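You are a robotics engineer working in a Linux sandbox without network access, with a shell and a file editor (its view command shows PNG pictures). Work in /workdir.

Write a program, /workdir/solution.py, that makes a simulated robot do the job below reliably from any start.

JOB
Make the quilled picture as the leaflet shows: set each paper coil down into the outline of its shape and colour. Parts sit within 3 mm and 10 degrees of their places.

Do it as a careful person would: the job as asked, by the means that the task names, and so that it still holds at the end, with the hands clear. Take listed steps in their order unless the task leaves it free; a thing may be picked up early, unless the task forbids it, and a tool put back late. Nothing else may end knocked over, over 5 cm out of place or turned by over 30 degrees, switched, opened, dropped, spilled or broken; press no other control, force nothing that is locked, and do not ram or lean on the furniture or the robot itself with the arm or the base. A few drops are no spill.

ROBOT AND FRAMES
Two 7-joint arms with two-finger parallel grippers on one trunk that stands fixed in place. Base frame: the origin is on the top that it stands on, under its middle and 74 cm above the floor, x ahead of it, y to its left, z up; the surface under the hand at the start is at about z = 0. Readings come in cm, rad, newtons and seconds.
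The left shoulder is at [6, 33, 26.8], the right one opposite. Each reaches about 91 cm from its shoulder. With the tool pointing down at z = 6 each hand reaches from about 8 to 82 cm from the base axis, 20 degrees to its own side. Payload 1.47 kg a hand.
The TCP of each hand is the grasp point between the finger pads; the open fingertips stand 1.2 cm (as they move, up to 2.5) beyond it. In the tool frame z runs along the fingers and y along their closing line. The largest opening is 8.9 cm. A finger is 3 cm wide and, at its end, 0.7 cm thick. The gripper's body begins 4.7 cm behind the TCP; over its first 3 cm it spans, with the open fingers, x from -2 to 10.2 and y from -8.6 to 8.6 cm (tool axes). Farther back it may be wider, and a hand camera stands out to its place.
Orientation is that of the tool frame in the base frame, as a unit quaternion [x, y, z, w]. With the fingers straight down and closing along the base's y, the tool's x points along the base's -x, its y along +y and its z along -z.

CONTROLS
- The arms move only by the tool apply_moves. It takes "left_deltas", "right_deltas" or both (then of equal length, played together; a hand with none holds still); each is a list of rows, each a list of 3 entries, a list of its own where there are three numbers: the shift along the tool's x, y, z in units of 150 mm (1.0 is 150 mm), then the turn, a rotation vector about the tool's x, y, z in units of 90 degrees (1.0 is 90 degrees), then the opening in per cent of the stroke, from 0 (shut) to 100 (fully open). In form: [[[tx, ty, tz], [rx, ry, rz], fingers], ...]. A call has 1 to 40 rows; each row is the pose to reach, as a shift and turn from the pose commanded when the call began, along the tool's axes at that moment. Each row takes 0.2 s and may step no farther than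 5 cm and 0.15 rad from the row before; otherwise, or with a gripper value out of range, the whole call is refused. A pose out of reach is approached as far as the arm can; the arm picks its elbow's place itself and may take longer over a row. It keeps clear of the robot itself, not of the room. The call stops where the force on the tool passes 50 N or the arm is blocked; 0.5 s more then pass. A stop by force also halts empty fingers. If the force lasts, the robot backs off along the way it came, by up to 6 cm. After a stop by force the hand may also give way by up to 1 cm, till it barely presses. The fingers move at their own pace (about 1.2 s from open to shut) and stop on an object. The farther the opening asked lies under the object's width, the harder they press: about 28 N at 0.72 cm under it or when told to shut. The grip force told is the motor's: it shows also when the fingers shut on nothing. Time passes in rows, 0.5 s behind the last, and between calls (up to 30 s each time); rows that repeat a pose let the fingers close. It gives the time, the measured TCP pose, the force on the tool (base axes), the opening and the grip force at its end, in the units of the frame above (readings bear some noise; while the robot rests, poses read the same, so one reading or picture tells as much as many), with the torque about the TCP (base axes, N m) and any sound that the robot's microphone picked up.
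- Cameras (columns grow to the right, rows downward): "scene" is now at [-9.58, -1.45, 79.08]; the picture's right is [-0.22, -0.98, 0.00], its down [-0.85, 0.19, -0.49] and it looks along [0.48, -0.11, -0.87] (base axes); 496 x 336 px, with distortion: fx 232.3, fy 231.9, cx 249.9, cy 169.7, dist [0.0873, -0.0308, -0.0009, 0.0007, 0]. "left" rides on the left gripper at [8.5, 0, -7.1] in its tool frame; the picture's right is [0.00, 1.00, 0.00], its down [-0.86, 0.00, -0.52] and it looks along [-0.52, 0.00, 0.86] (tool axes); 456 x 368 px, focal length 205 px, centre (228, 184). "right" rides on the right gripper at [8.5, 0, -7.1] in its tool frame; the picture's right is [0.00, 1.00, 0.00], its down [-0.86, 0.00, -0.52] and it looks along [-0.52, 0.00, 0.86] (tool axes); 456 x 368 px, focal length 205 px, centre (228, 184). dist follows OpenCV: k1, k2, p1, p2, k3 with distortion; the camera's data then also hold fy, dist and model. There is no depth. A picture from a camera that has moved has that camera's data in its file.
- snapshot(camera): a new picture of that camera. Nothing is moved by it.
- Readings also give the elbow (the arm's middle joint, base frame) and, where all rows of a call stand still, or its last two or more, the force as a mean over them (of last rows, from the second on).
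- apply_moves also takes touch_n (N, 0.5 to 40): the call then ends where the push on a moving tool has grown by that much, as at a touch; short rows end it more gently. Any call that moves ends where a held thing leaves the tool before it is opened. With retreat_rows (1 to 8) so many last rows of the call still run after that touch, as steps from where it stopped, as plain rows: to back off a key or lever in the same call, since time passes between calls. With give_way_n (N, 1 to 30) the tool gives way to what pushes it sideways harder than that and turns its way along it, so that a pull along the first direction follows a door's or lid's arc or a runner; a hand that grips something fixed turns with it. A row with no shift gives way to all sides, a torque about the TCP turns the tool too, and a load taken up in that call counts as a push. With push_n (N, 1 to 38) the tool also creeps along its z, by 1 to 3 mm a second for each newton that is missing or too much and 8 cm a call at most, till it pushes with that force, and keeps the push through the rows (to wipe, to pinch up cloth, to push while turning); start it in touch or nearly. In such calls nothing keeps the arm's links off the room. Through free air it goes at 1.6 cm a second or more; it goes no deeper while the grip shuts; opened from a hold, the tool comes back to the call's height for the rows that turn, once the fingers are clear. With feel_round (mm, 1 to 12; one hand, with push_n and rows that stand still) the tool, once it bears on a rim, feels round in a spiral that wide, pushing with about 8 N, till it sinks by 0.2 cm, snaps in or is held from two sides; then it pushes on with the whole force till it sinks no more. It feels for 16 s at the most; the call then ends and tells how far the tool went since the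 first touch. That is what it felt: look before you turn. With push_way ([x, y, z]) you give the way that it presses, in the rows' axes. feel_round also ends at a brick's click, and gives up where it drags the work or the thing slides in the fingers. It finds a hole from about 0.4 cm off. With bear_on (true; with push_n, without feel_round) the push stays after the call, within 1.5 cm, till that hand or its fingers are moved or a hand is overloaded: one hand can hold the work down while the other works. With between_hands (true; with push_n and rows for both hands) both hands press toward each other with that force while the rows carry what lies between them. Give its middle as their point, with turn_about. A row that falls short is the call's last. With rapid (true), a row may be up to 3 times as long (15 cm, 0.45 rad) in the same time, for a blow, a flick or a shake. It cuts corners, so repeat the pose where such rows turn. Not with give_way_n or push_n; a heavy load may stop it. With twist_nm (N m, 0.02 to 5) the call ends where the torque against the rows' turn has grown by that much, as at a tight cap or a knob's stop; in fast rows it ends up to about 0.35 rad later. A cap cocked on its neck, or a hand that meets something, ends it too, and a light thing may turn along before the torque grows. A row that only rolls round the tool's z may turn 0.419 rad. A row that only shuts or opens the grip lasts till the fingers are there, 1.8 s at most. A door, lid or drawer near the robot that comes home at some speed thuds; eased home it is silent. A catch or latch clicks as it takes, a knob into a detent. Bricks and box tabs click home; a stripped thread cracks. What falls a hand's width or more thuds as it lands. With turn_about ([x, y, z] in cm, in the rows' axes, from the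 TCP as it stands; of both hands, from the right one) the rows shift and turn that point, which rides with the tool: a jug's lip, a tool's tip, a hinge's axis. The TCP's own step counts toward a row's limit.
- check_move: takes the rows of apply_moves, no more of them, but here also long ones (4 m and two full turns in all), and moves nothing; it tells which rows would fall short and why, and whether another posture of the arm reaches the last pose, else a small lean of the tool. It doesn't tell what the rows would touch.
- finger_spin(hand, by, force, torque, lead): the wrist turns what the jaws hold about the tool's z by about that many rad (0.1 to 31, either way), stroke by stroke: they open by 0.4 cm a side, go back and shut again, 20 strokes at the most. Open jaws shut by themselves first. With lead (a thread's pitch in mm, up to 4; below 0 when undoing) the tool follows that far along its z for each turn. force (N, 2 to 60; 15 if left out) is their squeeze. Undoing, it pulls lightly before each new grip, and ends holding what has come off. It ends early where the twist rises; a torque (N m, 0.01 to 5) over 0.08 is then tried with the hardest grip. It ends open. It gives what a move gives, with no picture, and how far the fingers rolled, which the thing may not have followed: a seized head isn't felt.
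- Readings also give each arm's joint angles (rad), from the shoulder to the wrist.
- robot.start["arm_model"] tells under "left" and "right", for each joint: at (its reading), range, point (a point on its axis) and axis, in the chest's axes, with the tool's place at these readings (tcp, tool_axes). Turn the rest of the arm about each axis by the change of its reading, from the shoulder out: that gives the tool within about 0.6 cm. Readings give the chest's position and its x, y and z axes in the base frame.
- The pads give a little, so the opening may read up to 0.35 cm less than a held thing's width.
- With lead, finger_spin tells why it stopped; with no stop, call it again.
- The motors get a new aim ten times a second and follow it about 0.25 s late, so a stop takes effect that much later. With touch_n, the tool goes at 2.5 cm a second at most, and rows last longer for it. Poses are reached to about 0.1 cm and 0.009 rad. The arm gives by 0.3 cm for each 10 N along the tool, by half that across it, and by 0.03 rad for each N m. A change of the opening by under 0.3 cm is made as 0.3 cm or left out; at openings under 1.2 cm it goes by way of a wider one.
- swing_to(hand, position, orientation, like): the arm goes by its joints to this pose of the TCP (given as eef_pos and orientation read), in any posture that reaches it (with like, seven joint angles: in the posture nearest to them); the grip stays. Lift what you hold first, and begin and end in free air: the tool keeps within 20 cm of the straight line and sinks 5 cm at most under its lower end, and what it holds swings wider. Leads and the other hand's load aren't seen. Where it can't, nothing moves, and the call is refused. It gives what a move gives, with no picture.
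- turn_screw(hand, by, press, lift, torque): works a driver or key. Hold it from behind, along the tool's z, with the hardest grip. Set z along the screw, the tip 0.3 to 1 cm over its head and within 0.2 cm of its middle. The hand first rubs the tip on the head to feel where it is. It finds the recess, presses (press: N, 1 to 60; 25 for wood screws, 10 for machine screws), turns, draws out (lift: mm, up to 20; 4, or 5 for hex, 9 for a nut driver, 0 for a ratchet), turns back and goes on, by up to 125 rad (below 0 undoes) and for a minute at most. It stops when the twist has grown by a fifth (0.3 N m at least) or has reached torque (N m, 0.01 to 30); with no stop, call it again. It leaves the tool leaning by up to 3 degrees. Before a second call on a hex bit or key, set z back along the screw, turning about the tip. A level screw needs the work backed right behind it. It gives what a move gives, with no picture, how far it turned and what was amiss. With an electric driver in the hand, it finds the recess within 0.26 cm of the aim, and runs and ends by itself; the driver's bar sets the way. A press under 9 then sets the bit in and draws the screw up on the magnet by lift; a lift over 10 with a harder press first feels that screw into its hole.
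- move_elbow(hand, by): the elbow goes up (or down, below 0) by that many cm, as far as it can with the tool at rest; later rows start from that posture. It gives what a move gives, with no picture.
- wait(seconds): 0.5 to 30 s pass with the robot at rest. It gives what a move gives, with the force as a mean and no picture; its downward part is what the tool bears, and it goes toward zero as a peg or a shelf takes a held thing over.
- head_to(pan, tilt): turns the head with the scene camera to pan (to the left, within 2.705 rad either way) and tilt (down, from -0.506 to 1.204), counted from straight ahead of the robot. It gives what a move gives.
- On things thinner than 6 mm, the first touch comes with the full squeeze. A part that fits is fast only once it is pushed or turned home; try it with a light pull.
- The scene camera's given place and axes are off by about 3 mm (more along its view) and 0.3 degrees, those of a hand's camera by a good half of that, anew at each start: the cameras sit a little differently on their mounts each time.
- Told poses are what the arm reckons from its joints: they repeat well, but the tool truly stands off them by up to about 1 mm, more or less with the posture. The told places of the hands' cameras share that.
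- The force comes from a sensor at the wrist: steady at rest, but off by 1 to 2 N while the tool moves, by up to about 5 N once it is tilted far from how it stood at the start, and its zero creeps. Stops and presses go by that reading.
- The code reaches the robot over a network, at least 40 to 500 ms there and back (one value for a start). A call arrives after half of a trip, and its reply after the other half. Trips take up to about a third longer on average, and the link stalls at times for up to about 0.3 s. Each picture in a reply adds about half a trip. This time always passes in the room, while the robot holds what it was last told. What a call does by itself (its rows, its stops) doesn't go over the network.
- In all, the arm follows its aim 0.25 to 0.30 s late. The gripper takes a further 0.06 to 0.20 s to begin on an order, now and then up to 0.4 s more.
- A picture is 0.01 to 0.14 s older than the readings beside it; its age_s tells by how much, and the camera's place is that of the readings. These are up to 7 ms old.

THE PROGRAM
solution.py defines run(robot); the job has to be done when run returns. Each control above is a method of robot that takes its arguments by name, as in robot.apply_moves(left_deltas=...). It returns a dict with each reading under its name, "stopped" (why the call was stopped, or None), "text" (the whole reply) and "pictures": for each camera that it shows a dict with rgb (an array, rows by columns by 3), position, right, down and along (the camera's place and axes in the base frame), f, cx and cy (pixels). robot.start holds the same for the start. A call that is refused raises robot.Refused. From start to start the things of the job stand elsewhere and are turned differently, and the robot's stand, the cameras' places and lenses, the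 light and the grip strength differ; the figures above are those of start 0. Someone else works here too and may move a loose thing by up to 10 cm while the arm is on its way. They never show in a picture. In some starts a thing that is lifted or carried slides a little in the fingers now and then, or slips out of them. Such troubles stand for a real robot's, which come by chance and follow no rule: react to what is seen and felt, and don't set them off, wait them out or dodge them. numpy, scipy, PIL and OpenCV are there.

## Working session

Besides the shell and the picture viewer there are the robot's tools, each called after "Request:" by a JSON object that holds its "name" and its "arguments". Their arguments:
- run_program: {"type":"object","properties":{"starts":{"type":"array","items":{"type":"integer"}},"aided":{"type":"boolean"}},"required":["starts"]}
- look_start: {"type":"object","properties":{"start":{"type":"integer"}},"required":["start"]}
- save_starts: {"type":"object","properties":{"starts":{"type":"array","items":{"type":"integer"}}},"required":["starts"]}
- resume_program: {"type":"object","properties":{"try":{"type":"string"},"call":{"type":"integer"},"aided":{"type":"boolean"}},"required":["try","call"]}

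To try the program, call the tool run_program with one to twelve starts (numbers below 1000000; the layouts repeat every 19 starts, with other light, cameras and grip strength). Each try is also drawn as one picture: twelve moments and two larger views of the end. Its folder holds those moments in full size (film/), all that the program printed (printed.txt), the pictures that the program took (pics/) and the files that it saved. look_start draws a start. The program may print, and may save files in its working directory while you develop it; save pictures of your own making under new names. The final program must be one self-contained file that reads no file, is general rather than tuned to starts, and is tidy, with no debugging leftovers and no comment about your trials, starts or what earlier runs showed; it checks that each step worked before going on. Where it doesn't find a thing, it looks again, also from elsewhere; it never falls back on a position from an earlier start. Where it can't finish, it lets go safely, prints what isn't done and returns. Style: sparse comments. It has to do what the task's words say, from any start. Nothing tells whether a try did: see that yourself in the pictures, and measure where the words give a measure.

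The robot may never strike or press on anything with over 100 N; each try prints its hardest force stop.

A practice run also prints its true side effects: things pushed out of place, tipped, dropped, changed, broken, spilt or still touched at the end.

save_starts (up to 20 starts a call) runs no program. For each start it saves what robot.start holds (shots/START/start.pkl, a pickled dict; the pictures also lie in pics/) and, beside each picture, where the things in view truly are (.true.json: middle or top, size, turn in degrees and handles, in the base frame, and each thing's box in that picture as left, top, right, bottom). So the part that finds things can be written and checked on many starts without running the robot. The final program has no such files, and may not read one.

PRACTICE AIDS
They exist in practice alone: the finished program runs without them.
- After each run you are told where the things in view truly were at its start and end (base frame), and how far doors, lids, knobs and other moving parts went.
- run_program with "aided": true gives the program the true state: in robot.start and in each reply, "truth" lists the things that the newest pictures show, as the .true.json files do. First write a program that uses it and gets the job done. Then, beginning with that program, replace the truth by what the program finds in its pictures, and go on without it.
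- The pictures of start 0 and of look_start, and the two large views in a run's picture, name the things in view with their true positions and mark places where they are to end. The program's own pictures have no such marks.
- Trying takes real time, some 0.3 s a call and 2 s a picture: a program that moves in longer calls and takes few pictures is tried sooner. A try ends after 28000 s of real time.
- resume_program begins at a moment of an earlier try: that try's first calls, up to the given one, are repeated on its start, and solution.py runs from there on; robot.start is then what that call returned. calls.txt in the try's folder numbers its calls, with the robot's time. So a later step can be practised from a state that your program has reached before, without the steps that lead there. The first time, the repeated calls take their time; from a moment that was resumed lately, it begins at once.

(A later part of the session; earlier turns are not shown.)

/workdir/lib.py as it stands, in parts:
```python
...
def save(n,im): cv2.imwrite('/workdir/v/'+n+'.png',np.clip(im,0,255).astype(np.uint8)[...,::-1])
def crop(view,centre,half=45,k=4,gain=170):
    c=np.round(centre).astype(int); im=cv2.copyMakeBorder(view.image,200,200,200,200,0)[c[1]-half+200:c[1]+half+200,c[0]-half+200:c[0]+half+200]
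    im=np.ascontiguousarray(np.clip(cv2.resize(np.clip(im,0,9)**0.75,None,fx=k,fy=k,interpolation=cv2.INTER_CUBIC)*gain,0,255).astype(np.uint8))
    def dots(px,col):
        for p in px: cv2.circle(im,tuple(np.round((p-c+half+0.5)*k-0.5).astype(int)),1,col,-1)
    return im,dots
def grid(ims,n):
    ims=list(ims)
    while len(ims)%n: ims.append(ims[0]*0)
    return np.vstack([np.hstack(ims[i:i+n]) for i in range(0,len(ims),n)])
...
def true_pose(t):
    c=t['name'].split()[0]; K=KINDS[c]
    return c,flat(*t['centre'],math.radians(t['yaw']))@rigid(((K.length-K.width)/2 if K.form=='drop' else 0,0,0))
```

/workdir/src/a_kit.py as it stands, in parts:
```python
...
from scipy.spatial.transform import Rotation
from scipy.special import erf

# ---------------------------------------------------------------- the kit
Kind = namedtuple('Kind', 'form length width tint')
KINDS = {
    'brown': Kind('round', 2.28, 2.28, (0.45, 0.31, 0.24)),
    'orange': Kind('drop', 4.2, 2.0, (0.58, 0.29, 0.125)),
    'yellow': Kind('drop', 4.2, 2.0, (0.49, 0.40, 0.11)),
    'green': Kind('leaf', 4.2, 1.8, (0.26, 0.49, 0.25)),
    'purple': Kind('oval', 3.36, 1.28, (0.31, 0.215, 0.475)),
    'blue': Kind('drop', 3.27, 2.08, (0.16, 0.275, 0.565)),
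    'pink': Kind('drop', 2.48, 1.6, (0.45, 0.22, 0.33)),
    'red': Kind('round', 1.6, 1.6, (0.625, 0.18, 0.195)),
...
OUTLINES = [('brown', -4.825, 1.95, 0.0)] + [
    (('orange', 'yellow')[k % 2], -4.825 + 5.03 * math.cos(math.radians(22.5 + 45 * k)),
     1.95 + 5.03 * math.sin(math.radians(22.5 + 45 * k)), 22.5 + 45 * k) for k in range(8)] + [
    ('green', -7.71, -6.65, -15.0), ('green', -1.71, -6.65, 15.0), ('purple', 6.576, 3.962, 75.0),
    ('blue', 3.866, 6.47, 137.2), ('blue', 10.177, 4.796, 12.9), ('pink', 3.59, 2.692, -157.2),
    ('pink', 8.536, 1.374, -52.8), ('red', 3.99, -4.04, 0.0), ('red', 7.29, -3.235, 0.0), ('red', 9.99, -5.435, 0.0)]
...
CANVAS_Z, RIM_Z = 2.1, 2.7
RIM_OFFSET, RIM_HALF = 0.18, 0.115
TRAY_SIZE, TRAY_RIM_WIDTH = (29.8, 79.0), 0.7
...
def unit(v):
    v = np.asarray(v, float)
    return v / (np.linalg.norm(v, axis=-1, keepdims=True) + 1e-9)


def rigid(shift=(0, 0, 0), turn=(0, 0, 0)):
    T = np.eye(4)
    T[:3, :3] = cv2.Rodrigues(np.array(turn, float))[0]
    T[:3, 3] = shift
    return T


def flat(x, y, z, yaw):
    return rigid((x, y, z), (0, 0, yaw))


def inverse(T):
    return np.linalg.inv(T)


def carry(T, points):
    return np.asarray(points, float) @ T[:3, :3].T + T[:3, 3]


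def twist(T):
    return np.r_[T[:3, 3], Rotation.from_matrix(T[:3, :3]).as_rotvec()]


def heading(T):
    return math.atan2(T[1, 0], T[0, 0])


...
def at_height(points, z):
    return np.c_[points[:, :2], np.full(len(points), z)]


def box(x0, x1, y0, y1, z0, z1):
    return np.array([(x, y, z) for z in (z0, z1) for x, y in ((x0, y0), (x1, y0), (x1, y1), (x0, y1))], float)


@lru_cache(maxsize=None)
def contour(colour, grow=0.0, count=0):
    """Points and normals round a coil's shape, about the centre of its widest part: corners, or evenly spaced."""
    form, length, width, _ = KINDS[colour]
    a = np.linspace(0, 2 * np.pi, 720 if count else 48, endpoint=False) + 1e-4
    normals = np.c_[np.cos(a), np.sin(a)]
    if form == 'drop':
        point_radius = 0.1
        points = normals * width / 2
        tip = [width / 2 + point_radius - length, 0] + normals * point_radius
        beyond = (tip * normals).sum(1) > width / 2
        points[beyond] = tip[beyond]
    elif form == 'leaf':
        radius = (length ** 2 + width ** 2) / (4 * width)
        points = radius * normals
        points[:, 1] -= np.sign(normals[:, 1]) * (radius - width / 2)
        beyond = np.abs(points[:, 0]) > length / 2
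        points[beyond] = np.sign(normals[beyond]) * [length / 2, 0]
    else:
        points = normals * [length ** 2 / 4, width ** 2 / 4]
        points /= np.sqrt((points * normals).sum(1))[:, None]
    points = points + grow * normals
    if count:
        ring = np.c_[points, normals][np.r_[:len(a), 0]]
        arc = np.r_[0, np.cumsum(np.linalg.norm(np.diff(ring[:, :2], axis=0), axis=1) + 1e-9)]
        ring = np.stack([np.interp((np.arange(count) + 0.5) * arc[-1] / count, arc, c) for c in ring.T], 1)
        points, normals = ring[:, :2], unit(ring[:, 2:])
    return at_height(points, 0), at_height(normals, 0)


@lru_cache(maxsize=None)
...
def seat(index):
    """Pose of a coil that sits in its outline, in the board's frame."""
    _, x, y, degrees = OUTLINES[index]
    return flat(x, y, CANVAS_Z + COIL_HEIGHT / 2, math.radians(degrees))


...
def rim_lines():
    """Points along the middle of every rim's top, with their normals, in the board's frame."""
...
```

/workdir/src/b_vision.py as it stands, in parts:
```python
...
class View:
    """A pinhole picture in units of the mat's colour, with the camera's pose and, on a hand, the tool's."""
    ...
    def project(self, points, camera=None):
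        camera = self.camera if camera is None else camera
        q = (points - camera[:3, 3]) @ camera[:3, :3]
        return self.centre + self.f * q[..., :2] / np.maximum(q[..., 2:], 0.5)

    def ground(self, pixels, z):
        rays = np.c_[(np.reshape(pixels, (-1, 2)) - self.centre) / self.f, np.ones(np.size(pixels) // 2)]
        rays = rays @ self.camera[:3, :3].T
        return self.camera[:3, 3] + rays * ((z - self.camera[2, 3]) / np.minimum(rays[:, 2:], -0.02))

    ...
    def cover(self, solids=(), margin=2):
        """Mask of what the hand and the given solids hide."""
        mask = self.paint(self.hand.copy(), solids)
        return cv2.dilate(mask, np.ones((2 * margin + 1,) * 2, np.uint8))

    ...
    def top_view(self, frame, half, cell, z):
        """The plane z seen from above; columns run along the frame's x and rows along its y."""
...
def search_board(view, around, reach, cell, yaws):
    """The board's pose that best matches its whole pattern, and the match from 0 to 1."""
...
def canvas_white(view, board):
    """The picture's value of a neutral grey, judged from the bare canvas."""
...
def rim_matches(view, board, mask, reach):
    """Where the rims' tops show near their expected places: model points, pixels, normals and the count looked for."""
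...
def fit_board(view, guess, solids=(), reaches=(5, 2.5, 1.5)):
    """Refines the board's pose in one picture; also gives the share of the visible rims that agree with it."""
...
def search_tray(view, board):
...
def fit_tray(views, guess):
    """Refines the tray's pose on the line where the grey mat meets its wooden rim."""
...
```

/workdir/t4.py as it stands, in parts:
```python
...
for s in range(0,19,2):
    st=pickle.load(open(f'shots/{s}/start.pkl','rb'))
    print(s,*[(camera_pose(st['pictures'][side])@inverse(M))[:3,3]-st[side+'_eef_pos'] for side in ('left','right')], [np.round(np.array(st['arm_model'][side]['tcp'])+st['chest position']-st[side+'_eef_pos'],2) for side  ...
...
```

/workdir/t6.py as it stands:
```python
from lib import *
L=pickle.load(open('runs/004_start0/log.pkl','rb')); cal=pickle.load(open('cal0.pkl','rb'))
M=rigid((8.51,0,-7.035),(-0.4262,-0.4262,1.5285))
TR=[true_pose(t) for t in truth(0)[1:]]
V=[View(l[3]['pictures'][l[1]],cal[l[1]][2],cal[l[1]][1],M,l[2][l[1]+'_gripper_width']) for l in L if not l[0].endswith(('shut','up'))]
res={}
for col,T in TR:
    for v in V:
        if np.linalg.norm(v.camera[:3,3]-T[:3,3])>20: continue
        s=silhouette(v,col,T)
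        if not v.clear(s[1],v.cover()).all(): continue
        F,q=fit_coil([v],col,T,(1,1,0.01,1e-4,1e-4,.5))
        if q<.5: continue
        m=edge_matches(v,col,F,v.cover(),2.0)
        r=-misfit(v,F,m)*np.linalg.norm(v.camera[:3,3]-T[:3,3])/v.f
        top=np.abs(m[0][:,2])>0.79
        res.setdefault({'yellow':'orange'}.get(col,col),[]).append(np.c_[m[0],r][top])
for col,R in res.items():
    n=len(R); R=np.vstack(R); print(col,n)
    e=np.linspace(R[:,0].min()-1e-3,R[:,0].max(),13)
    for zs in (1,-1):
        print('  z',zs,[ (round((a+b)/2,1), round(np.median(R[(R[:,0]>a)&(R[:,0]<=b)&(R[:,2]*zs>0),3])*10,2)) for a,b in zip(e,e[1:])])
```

View /workdir/v/a.png

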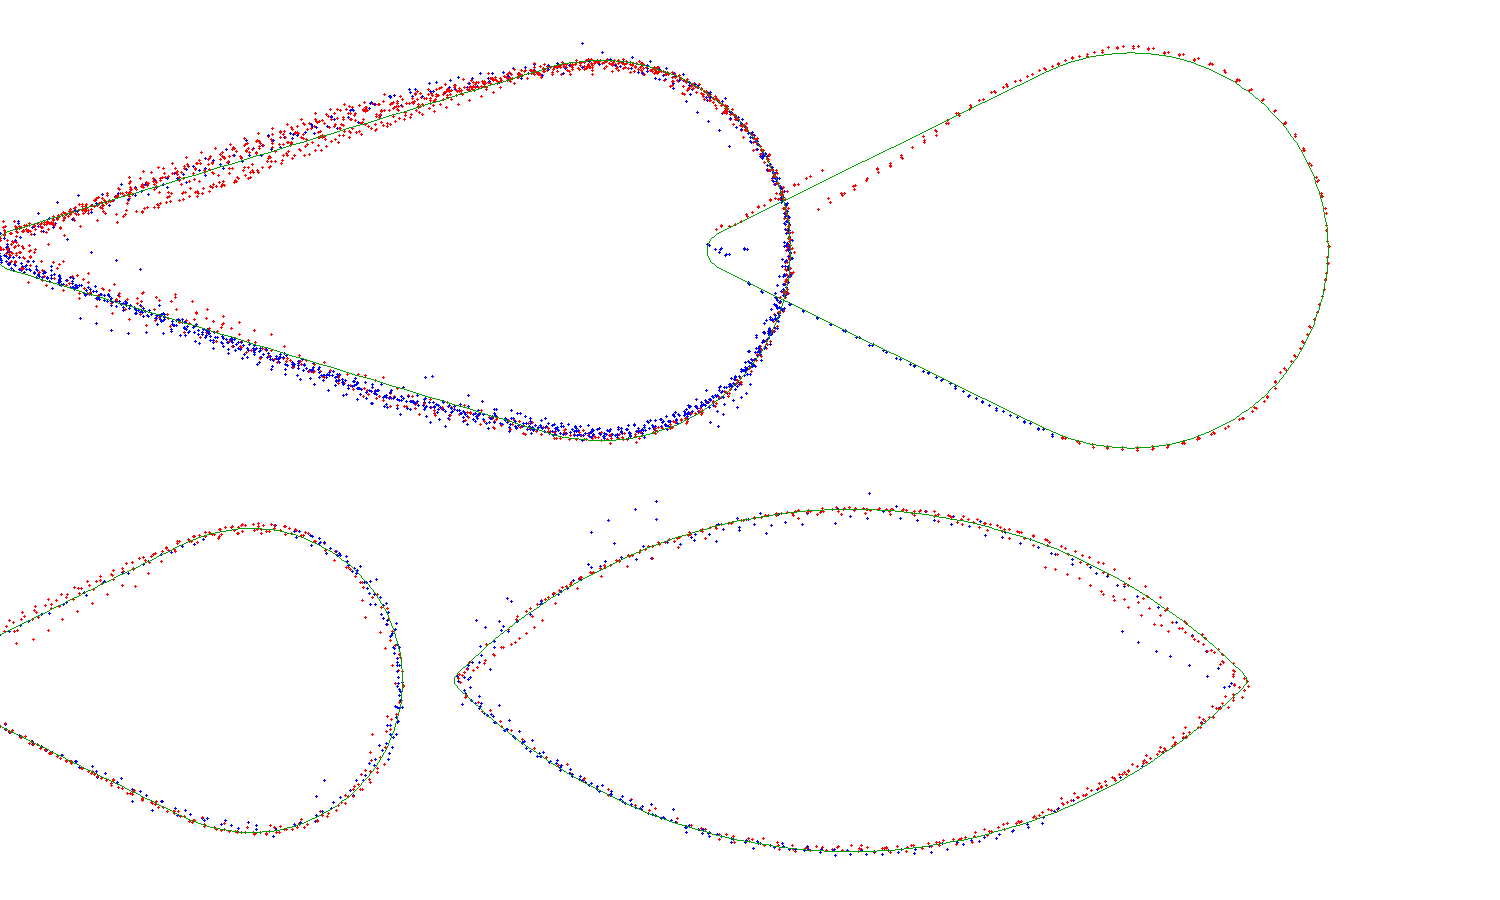

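```bash
cd /workdir; python3 - <<'E'
import re
s=open('src/a_kit.py').read()
a=s.index('@lru_cache(maxsize=None)\ndef contour'); b=s.index('@lru_cache(maxsize=None)\ndef prism')
s=s[:a]+'''@lru_cache(maxsize=None)
def contour(colour, grow=0.0, count=0):
    """Points and normals round a coil's shape, about the centre of its widest part: corners, or evenly spaced."""
    form, length, width, _ = KINDS[colour]
    t = np.linspace(0, 1, 401)
    if form == 'leaf':
        x = length * (t - 0.5)
        radius = (length ** 2 + width ** 2) / (4 * width)
        side = np.c_[x, np.sqrt(radius ** 2 - x ** 2) - radius + width / 2]
    elif form in ('petal', 'wing'):
        r, reach = width / 2, length - width / 2
        tangent = np.array([-r / reach, math.sqrt(1 - (r / reach) ** 2)])
        bulge = 0.28 * t * (1 - t) * (form == 'petal')
        side = np.vstack([r * np.c_[np.cos(np.pi * t), np.sin(np.pi * t)],
                          np.outer(1 - t, [-reach, 0]) + np.outer(r * t + bulge, tangent)])
    else:
        side = np.c_[length / 2 * np.cos(np.pi * t), width / 2 * np.sin(np.pi * t)]
    shape = np.vstack([side, side * [1, -1]])
    a = np.linspace(0, 2 * np.pi, 720 if count else 72, endpoint=False)
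    normals = np.c_[np.cos(a), np.sin(a)]
    points = shape[(normals @ shape.T).argmax(1)] + grow * normals
    if count:
        ring = np.c_[points, normals][np.r_[:len(a), 0]]
        arc = np.r_[0, np.cumsum(np.linalg.norm(np.diff(ring[:, :2], axis=0), axis=1) + 1e-9)]
        ring = np.stack([np.interp((np.arange(count) + 0.5) * arc[-1] / count, arc, c) for c in ring.T], 1)
        points, normals = ring[:, :2], unit(ring[:, 2:])
    return at_height(points, 0), at_height(normals, 0)


'''+s[b:]
s=s.replace("'orange': Kind('drop'","'orange': Kind('petal'").replace("'yellow': Kind('drop'","'yellow': Kind('petal'").replace("Kind('drop', 3.27, 2.08","Kind('wing', 3.35, 2.1").replace("Kind('drop', 2.48","Kind('wing', 2.52").replace("from scipy.special import erf\n","")
open('src/a_kit.py','w').write(s)
s=open('lib.py').read().replace("K.form=='drop'","K.form in ('petal','wing')"); open('lib.py','w').write(s)
E
python3 t6.py 2>&1 | sed 's/np.float64//g' | grep -v -i warn
cat > t8.py <<'E'
from lib import *
L=pickle.load(open('runs/004_start0/log.pkl','rb')); cal=pickle.load(open('cal0.pkl','rb'))
L3=pickle.load(open('runs/003_start0/log.pkl','rb'))
M=rigid((8.51,0,-7.035),(-0.4262,-0.4262,1.5285))
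V=[(View(l[3]['pictures'][l[1]],cal[l[1]][2],cal[l[1]][1],M,l[2][l[1]+'_gripper_width']),cal[l[1]][3]) for l in L+L3 if l[0] in ('spin','board')]
P,N=rim_lines(); idx=np.concatenate([[i]*int(8+8*KINDS[o[0]].length) for i,o in enumerate(OUTLINES)])
acc=[[] for _ in P]; qs=[]
for v,b in V:
    b,q=fit_board(v,b); qs.append(q); m=rim_matches(v,b,v.cover((),3),1.5)
    g=carry(inverse(b),v.ground(m[1],carry(b,m[0])[:,2:3]))
    for p,gg in zip(m[0],g):
        k=np.argmin(np.linalg.norm(P-p,axis=1))
        if np.linalg.norm(v.camera[:3,3]-carry(b,p))<16: acc[k].append((gg-p)@N[k])
print(np.mean(qs))
r=np.array([np.median(a) if len(a)>1 else np.nan for a in acc])
for i,o in enumerate(OUTLINES):
    s=(idx==i)&np.isfinite(r); T=seat(i); p=carry(inverse(T),P[s]); n=N[s]@T[:3,:3]
    A=np.c_[n[:,0],n[:,1],p[:,0]*n[:,1]-p[:,1]*n[:,0],np.ones(len(n))]
    x=np.linalg.solve(A.T@A+np.diag([0,0,.01,0]),A.T@r[s]); 
    print(o[0],'dx,dy,dyaw,grow',x[:2],round(math.degrees(x[2]),2),round(x[3],3),'res',np.round((r[s]-A@x)*100).astype(int)[::2])
E
python3 t8.py
```

```text
  return _methods._mean(a, axis=axis, dtype=dtype,
  ret = ret.dtype.type(ret / rcount)
brown 5
  z 1 [((-1.0), (-0.06)), ((-0.9), (0.05)), ((-0.7), (0.05)), ((-0.5), (0.06)), ((-0.3), (0.06)), ((-0.1), (0.05)), ((0.1), (0.07)), ((0.3), (0.04)), ((0.5), (0.03)), ((0.7), (-0.01)), ((0.9), (0.05)), ((1.0), (-0.01))]
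  z -1 [((-1.0), (-0.08)), ((-0.9), (-0.01)), ((-0.7), (-0.02)), ((-0.5), (-0.04)), ((-0.3), (0.09)), ((-0.1), (0.24)), ((0.1), (0.57)), ((0.3), (0.99)), ((0.5), (0.2)), ((0.7), (0.13)), ((0.9), (-0.07)), ((1.0), (-0.13))]
orange 27
  z 1 [((-3.0), (0.17)), ((-2.7), (0.11)), ((-2.3), (-0.06)), ((-2.0), (-0.23)), ((-1.6), (0.06)), ((-1.3), (0.23)), ((-0.9), (0.02)), ((-0.6), (-0.0)), ((-0.2), (-0.13)), ((0.1), (-0.12)), ((0.5), (-0.03)), ((0.8), (0.06))]
  z -1 [((-3.0), (0.15)), ((-2.7), (0.13)), ((-2.3), (0.05)), ((-2.0), (0.06)), ((-1.6), (0.2)), ((-1.3), (0.34)), ((-0.9), (0.21)), ((-0.6), (0.0)), ((-0.2), (-0.27)), ((0.1), (-0.32)), ((0.5), (-0.23)), ((0.8), (-0.04))]
green 7
  z 1 [((-1.9), (-0.36)), ((-1.6), (-0.06)), ((-1.2), (-0.0)), ((-0.9), (-0.07)), ((-0.5), (-0.03)), ((-0.2), (-0.06)), ((0.2), (-0.01)), ((0.5), (0.04)), ((0.9), (-0.0)), ((1.2), (-0.13)), ((1.6), (-0.16)), ((1.9), (-0.08))]
  z -1 [((-1.9), (-0.08)), ((-1.6), (0.01)), ((-1.2), (-0.02)), ((-0.9), (0.01)), ((-0.5), (0.04)), ((-0.2), (0.01)), ((0.2), (0.08)), ((0.5), (0.16)), ((0.9), (0.18)), ((1.2), (-0.17)), ((1.6), (-0.26)), ((1.9), (-0.51))]
purple 2
  z 1 [((-1.5), (-0.15)), ((-1.3), (-0.0)), ((-1.0), (0.03)), ((-0.7), (-0.06)), ((-0.4), (-0.09)), ((-0.1), (-0.01)), ((0.1), (0.1)), ((0.4), (-0.08)), ((0.7), (-0.4)), ((1.0), (-0.73)), ((1.3), (-0.1)), ((1.5), (-0.02))]
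  z -1 [((-1.5), (0.02)), ((-1.3), (-0.04)), ((-1.0), (-0.13)), ((-0.7), (-0.07)), ((-0.4), (-0.02)), ((-0.1), (-0.03)), ((0.1), (-0.07)), ((0.4), (0.0)), ((0.7), (0.01)), ((1.0), (-0.03)), ((1.3), (0.01)), ((1.5), (-0.1))]
blue 3
  z 1 [((-2.1), (0.53)), ((-1.8), (0.8)), ((-1.5), (-1.16)), ((-1.3), (-0.8)), ((-1.0), (-0.15)), ((-0.7), (0.15)), ((-0.4), (0.0)), ((-0.2), (-0.02)), ((0.1), (0.09)), ((0.4), (0.16)), ((0.6), (0.15)), ((0.9), (0.01))]
  z -1 [((-2.1), (-0.74)), ((-1.8), (0.09)), ((-1.5), (0.04)), ((-1.3), (0.07)), ((-1.0), (0.07)), ((-0.7), (0.13)), ((-0.4), (0.06)), ((-0.2), (nan)), ((0.1), (nan)), ((0.4), (nan)), ((0.6), (nan)), ((0.9), (nan))]
pink 8
  z 1 [((-1.6), (-0.09)), ((-1.4), (0.09)), ((-1.2), (0.38)), ((-1.0), (0.3)), ((-0.8), (0.24)), ((-0.6), (0.13)), ((-0.3), (0.04)), ((-0.1), (0.01)), ((0.1), (0.07)), ((0.3), (0.22)), ((0.5), (0.1)), ((0.7), (-0.06))]
  z -1 [((-1.6), (-0.3)), ((-1.4), (0.16)), ((-1.2), (0.11)), ((-1.0), (0.01)), ((-0.8), (-0.0)), ((-0.6), (-0.11)), ((-0.3), (-0.28)), ((-0.1), (-0.41)), ((0.1), (0.0)), ((0.3), (0.18)), ((0.5), (0.11)), ((0.7), (-0.03))]
0.8321308729829872
brown dx,dy,dyaw,grow [0.002 0.002] 0.18 -0.021 res [0 0 0 0 0 0 0 0 0 0 0 0 0]
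orange dx,dy,dyaw,grow [0.028 0.003] -0.01 -0.007 res [ 1  0 -1 -2 -1  3  2  0  0  2 -6  2  0  0  2  2 -2 -2 -1  0  1]
yellow dx,dy,dyaw,grow [0.022 0.001] 0.04 -0.003 res [ 0  0 -1 -3 -1  2  1  0  0  2 -7  2  1  1  1  3 -1 -3  0  1  0]
orange dx,dy,dyaw,grow [0.022 0.007] 0.13 -0.008 res [ 0  0  0 -3 -2  3  1  0  1  3 -6  3  1  0  1  2 -2 -2 -1  1  1]
yellow dx,dy,dyaw,grow [0.021 0.001] -0.02 -0.006 res [ 0  0  0 -2 -1  2  1  0  1  2 -6  2  1  0  2  2 -1 -2 -1  0  0]
orange dx,dy,dyaw,grow [ 0.023 -0.   ] 0.03 -0.01 res [ 0  0 -1 -2 -2  2  1  0  1  3 -6  3  1  0  1  2 -2 -2 -1  0  1]
yellow dx,dy,dyaw,grow [0.019 0.004] -0.01 -0.006 res [ 1  0 -1 -3 -1  3  2  0  0  2 -7  2  1  0  2  2 -2 -3 -1  0  1]
orange dx,dy,dyaw,grow [0.023 0.003] 0.06 -0.007 res [ 1  0 -1 -3 -1  2  2  1  0  2 -7  2  1  0  2  3 -1 -3 -1  1  0]
yellow dx,dy,dyaw,grow [0.03  0.007] 0.11 -0.005 res [ 0  0 -1 -2 -1  2  1  0  0  3 -6  3  1  0  2  2 -1 -2 -1  1  1]
green dx,dy,dyaw,grow [-0.009  0.007] -0.07 -0.022 res [-2  0  0  0  0  0  0  0  1  1 -2  1  1  0  0  0 -1  0  0  0 -1]
green dx,dy,dyaw,grow [-0.012  0.011] -0.05 -0.023 res [-2  1  0  0  0  0 -1  0  0  1 -2  1  0  0  0  0  0  0  0  1  0]
purple dx,dy,dyaw,grow [0.    0.001] 0.16 -0.011 res [ 0  0  0  0  0  0  0  0  0 -1  1  0  0  0  0  0  0]
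blue dx,dy,dyaw,grow [ 0.001 -0.   ] 0.03 -0.016 res [ 0  0  0 -1 -3  1  2  2 -6  3  2  1  0 -1  0 -1  1]
blue dx,dy,dyaw,grow [0.005 0.001] 0.06 -0.013 res [ 1  1 -1 -1 -1  1  2  2 -5  2  2  1  0 -2 -1 -1  0]
pink dx,dy,dyaw,grow [-0.005 -0.   ] 0.04 -0.015 res [ 1  0 -1 -2  0  2  3 -3  3  1 -2 -2  0  0]
pink dx,dy,dyaw,grow [-0.008  0.   ] -0.05 -0.011 res [ 1  0 -1 -2  0  2  3 -4  2  1 -1 -1  0  0]
red dx,dy,dyaw,grow [-0.003 -0.009] -0.0 0.013 res [ 0  0 -1  1  0  0  0 -1  0  0]
red dx,dy,dyaw,grow [-0.001 -0.009] -0.0 0.015 res [ 0  1  0  0  0  0 -1  1  0  0]
red dx,dy,dyaw,grow [ 0.003 -0.01 ] -0.0 0.018 res [ 0  0  0  0  0  1  0  0 -1  0]
```

```bash
cd /workdir; sed -i 's/5\.03 \*/5.05 */g; s/Kind(.round., 1.6, 1.6/Kind('"'round'"', 1.68, 1.68/; s/Kind(.wing., 2.52/Kind('"'wing'"', 2.55/; s/RIM_OFFSET, RIM_HALF = 0.18/RIM_OFFSET, RIM_HALF = 0.165/' src/a_kit.py
cat > t9.py <<'E'
from lib import *
out={}; ims=[]
for s in range(19):
    st=pickle.load(open(f'shots/{s}/start.pkl','rb')); p=st['pictures']['scene']
    v=View(p,np.full(3,np.median(p['rgb'])))
    b,sc=search_board(v,(33,0),28,0.35,np.radians(np.arange(0,360,5)))
    b,sc=search_board(v,b[:2,3],1.5,0.2,heading(b)+np.radians(np.arange(-4,4.1,1)))
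    w=canvas_white(v,b); v=View(p,w); tr0=search_tray(v,b); tr=fit_tray([v],tr0)
    out[s]=(b,w,tr); print(s,twist(inverse(tr0)@tr)[[0,1,5]],'tray',tr[:2,3],round(math.degrees(heading(tr)),1),'board in tray',(inverse(tr)@b)[:2,3],round(math.degrees(heading(inverse(tr)@b))))
    F=tr@flat(8,0,0,-math.pi/2)
    top,_=v.top_view(F,(46,26),0.2,0.3); im=np.ascontiguousarray((top*130).clip(0,255).astype(np.uint8)[::-1])
    def px(P): q=carry(inverse(F)@tr,P); return np.round(np.c_[q[:,0]/.2+230,130-q[:,1]/.2]).astype(np.int32)
    cv2.polylines(im,[px(box(-14.9,14.9,-39.5,39.5,0,0)[:4])],True,(0,255,0),1)
    for y in (-30,-20,0,20,30): cv2.line(im,*px(np.array([[16,y,0],[18,y,0]])),(255,0,0),1)
    cv2.putText(im,str(s),(5,20),0,.7,(255,0,0),2); ims.append(im)
pickle.dump(out,open('scene19.pkl','wb'))
save('a',grid(ims,4))
E
python3 t9.py
```

```text
0 [ 0.  0. -0.] tray [34.4  -6.65] -2.0 board in tray [0. 0.] -90
1 [0. 0. 0.] tray [35.8   7.35] -1.0 board in tray [0. 0.] -89
2 [0. 0. 0.] tray [29.995 -4.846] -1.0 board in tray [0.  0.3] -90
3 [0. 0. 0.] tray [33.95  5.4 ] 0.0 board in tray [0.3 0. ] -90
4 [-0.  0.  0.] tray [29.655  5.903] -1.0 board in tray [-0.  -0.3] -90
5 [0. 0. 0.] tray [34.05 -2.45] -1.0 board in tray [0. 0.] -90
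6 [0. 0. 0.] tray [33.75  0.35] 0.0 board in tray [0.3 0. ] -90
7 [0. 0. 0.] tray [ 35.6 -15.9] 0.0 board in tray [0.  0.3] -90
8 [0. 0. 0.] tray [34.05  5.3 ] 0.0 board in tray [0.  0.3] -90
9 [0. 0. 0.] tray [34.4  6.3] 2.0 board in tray [0. 0.] -90
10 [0. 0. 0.] tray [ 29.4 -11.8] 0.0 board in tray [0.3 0.6] -90
11 [-0.  0.  0.] tray [33.695 -8.   ] -1.0 board in tray [-0.   0.3] -90
12 [0. 0. 0.] tray [29.684  7.141] 0.0 board in tray [0.6 2.1] -177
13 [ 0.  0. -0.] tray [34.733 -4.124] 1.0 board in tray [ 0.  -2.4] 5
14 [0. 0. 0.] tray [34.4  -7.35] -1.0 board in tray [0. 0.] -90
15 [0. 0. 0.] tray [34.65 -3.85] 0.0 board in tray [0.3 0. ] -90
16 [0. 0. 0.] tray [30.4  -2.85] 0.0 board in tray [ 0.  -0.3] -90
17 [0. 0. 0.] tray [ 33.753 -14.5  ] 0.0 board in tray [0.3 0.3] -89
18 [0. 0. 0.] tray [ 33.6  -14.65] 0.0 board in tray [0.3 0.3] -90
```

View /workdir/v/a.png

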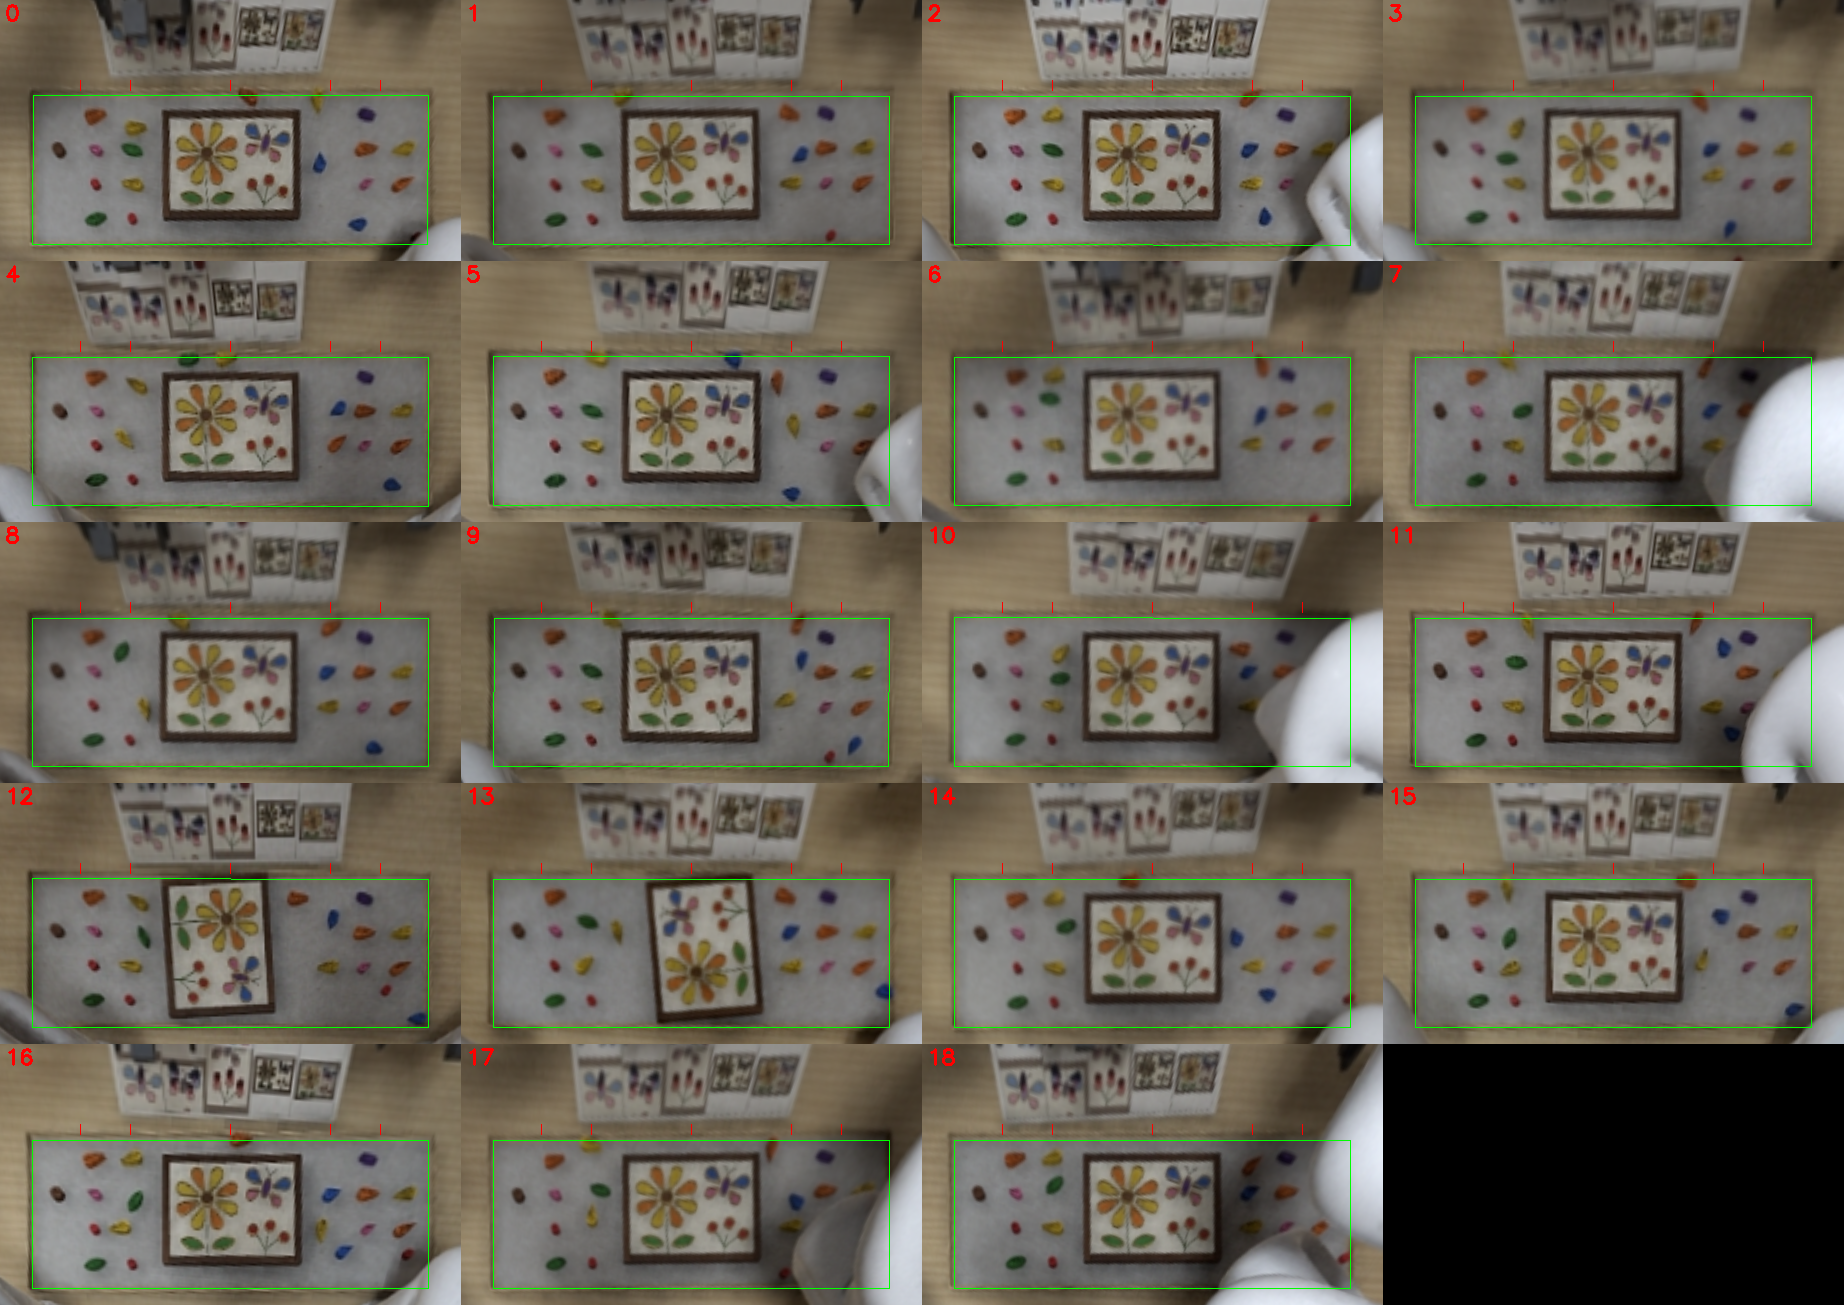

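```bash
cd /workdir; cat > t10.py <<'E'
from lib import *
S=pickle.load(open('scene19.pkl','rb')); ims=[]
for s in (1,9,15,12):
    st=pickle.load(open(f'shots/{s}/start.pkl','rb')); b,w,tr=S[s]; v=View(st['pictures']['scene'],w)
    c=v.project(carry(tr,[21,0,10])); im,dots=crop(v,c,half=100,k=4,gain=150)
    for deg,col in ((10,(255,0,0)),(20,(0,255,0)),(30,(0,0,255))):
        # side edges guessed from the foot
        pass
    ims.append(im); print(s,np.round(c))
save('a',grid(ims,2))
E
python3 t10.py
```

```text
1 [261.  97.]
9 [264. 117.]
15 [244. 110.]
12 [233. 113.]
```

View /workdir/v/a.png

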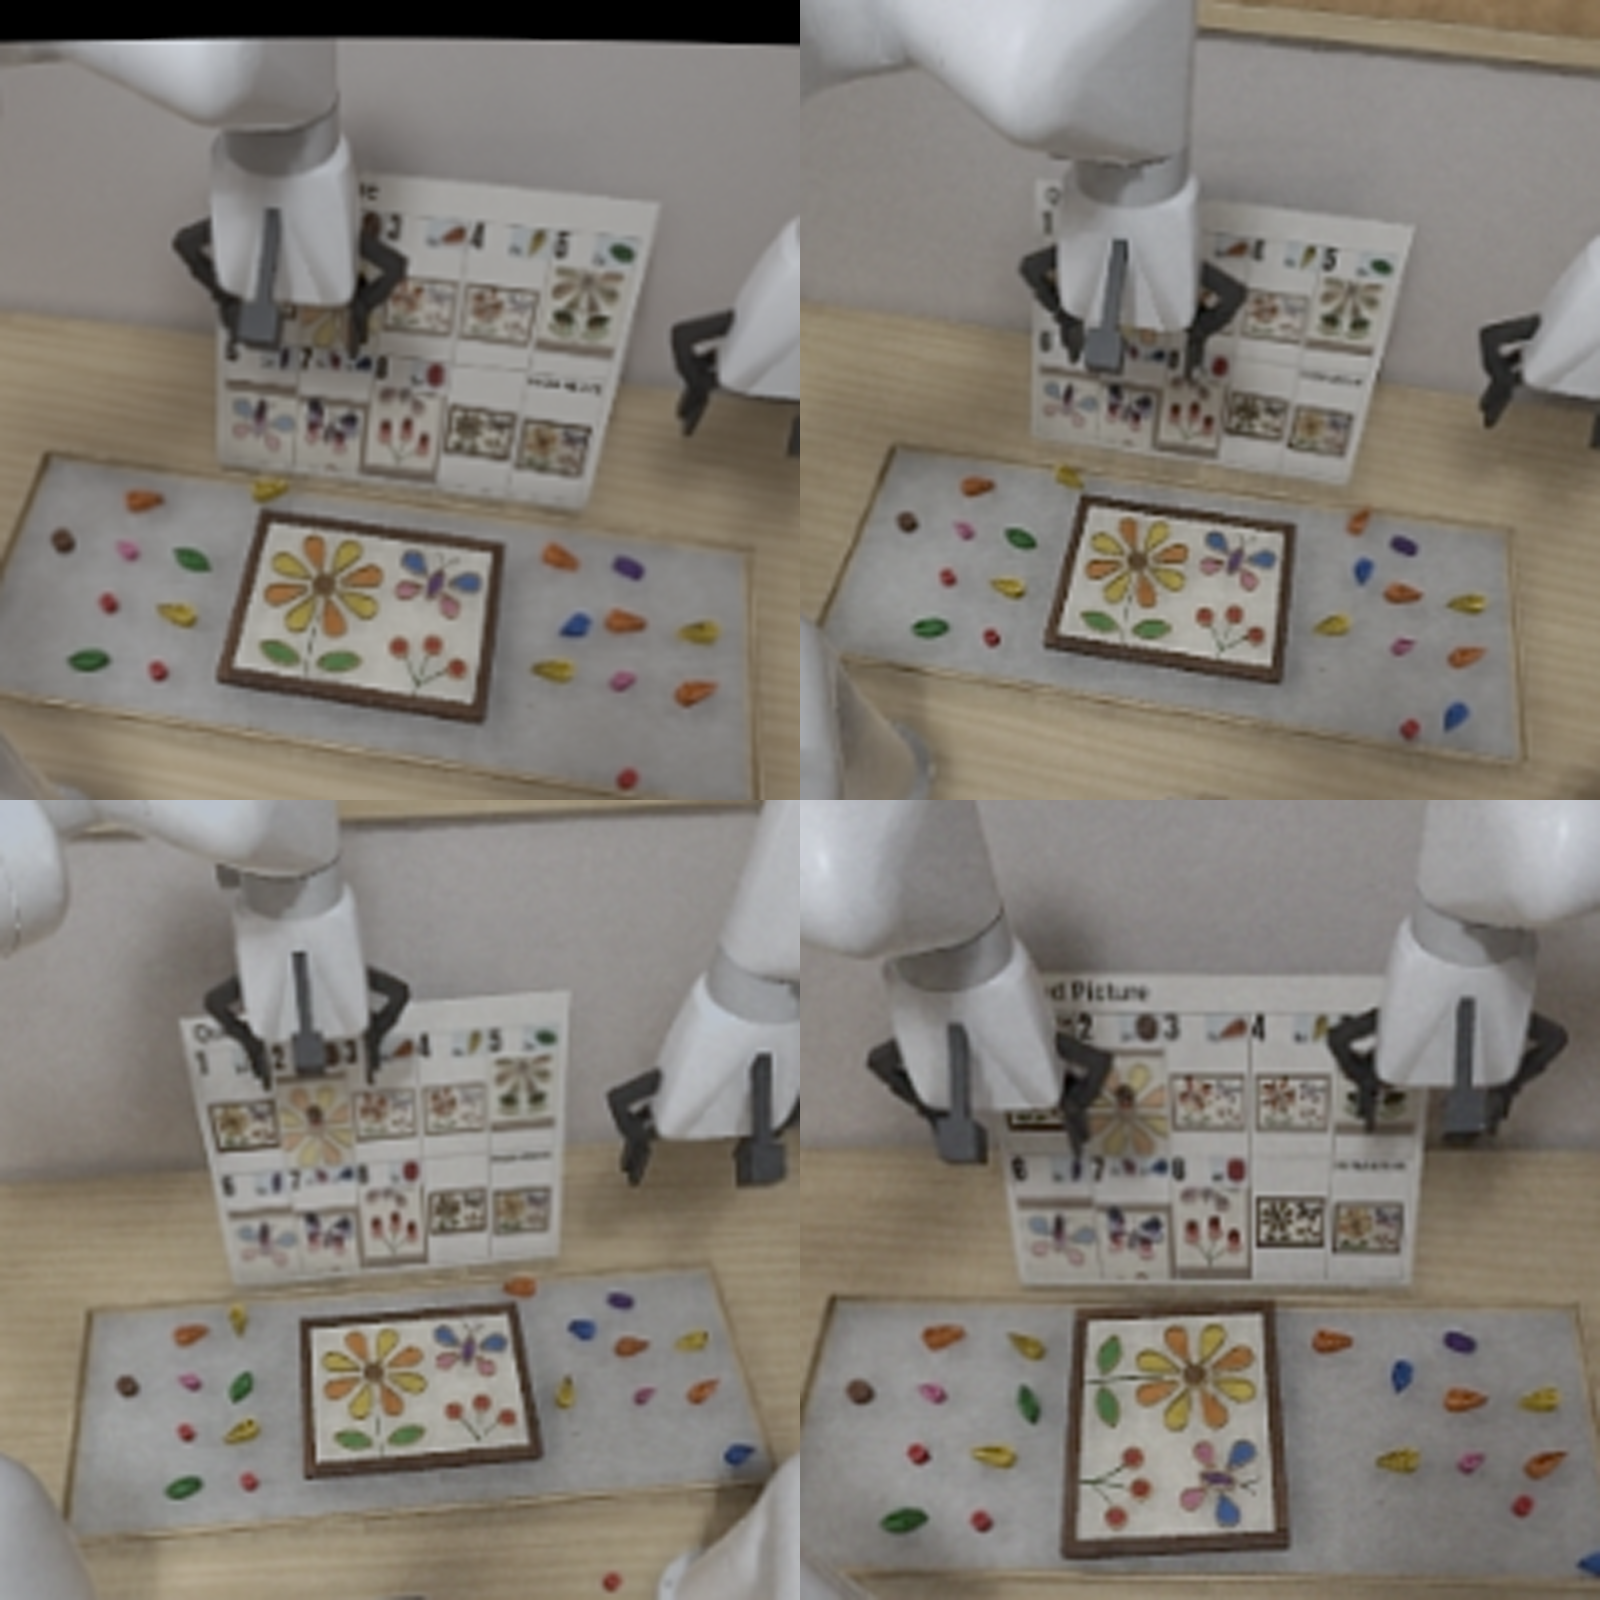

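```bash
cd /workdir; cat > t10.py <<'E'
from lib import *
S=pickle.load(open('scene19.pkl','rb'))
for s,o,P in ((15,(0,800),[(232,1288),(560,1256),(180,1018),(570,991)]),(9,(800,0),[(1031,438),(1348,484),(1036,179),(1414,226)])):
    st=pickle.load(open(f'shots/{s}/start.pkl','rb')); b,w,tr=S[s]; v=View(st['pictures']['scene'],w)
    c=np.round(v.project(carry(tr,[21,0,10]))); px=(np.array(P)-o+.5)/4-.5+c-100
    f=carry(inverse(tr),v.ground(px[:2],0)); W=np.linalg.norm(f[0]-f[1]); print(s,f,W)
    for z in np.arange(20,32,1):
        t=carry(inverse(tr),v.ground(px[2:],z)); 
        if abs(np.linalg.norm(t[0]-t[1])-W)<1.2: print(z,t.ravel(),np.linalg.norm(t[0]-t[1]),np.degrees(np.arctan2(t[:,0]-f[:,0],z)))
E
python3 t10.py
```

```text
15 [[ 18.067  22.188   0.   ]
 [ 19.301 -20.828   0.   ]] 43.032887499787364
24 [ 36.998  22.887  24.     37.644 -21.244  24.   ] 44.13507041908541 [38.265 37.39 ]
25 [ 35.51   22.528  25.     36.144 -20.796  25.   ] 43.32880314800238 [34.904 33.969]
26 [ 34.022  22.17   26.     34.644 -20.348  26.   ] 42.52253587691934 [31.535 30.546]
9 [[ 20.359  22.47    0.   ]
 [ 19.578 -19.858   0.   ]] 42.335055586336004
25 [ 37.597  22.609  25.     36.193 -20.524  25.   ] 43.1563323872239 [34.588 33.608]
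26 [ 36.079  22.125  26.     34.701 -20.208  26.   ] 42.35595530289111 [31.158 30.185]
27 [ 34.561  21.641  27.     33.209 -19.892  27.   ] 41.55557821855832 [27.745 26.787]
```

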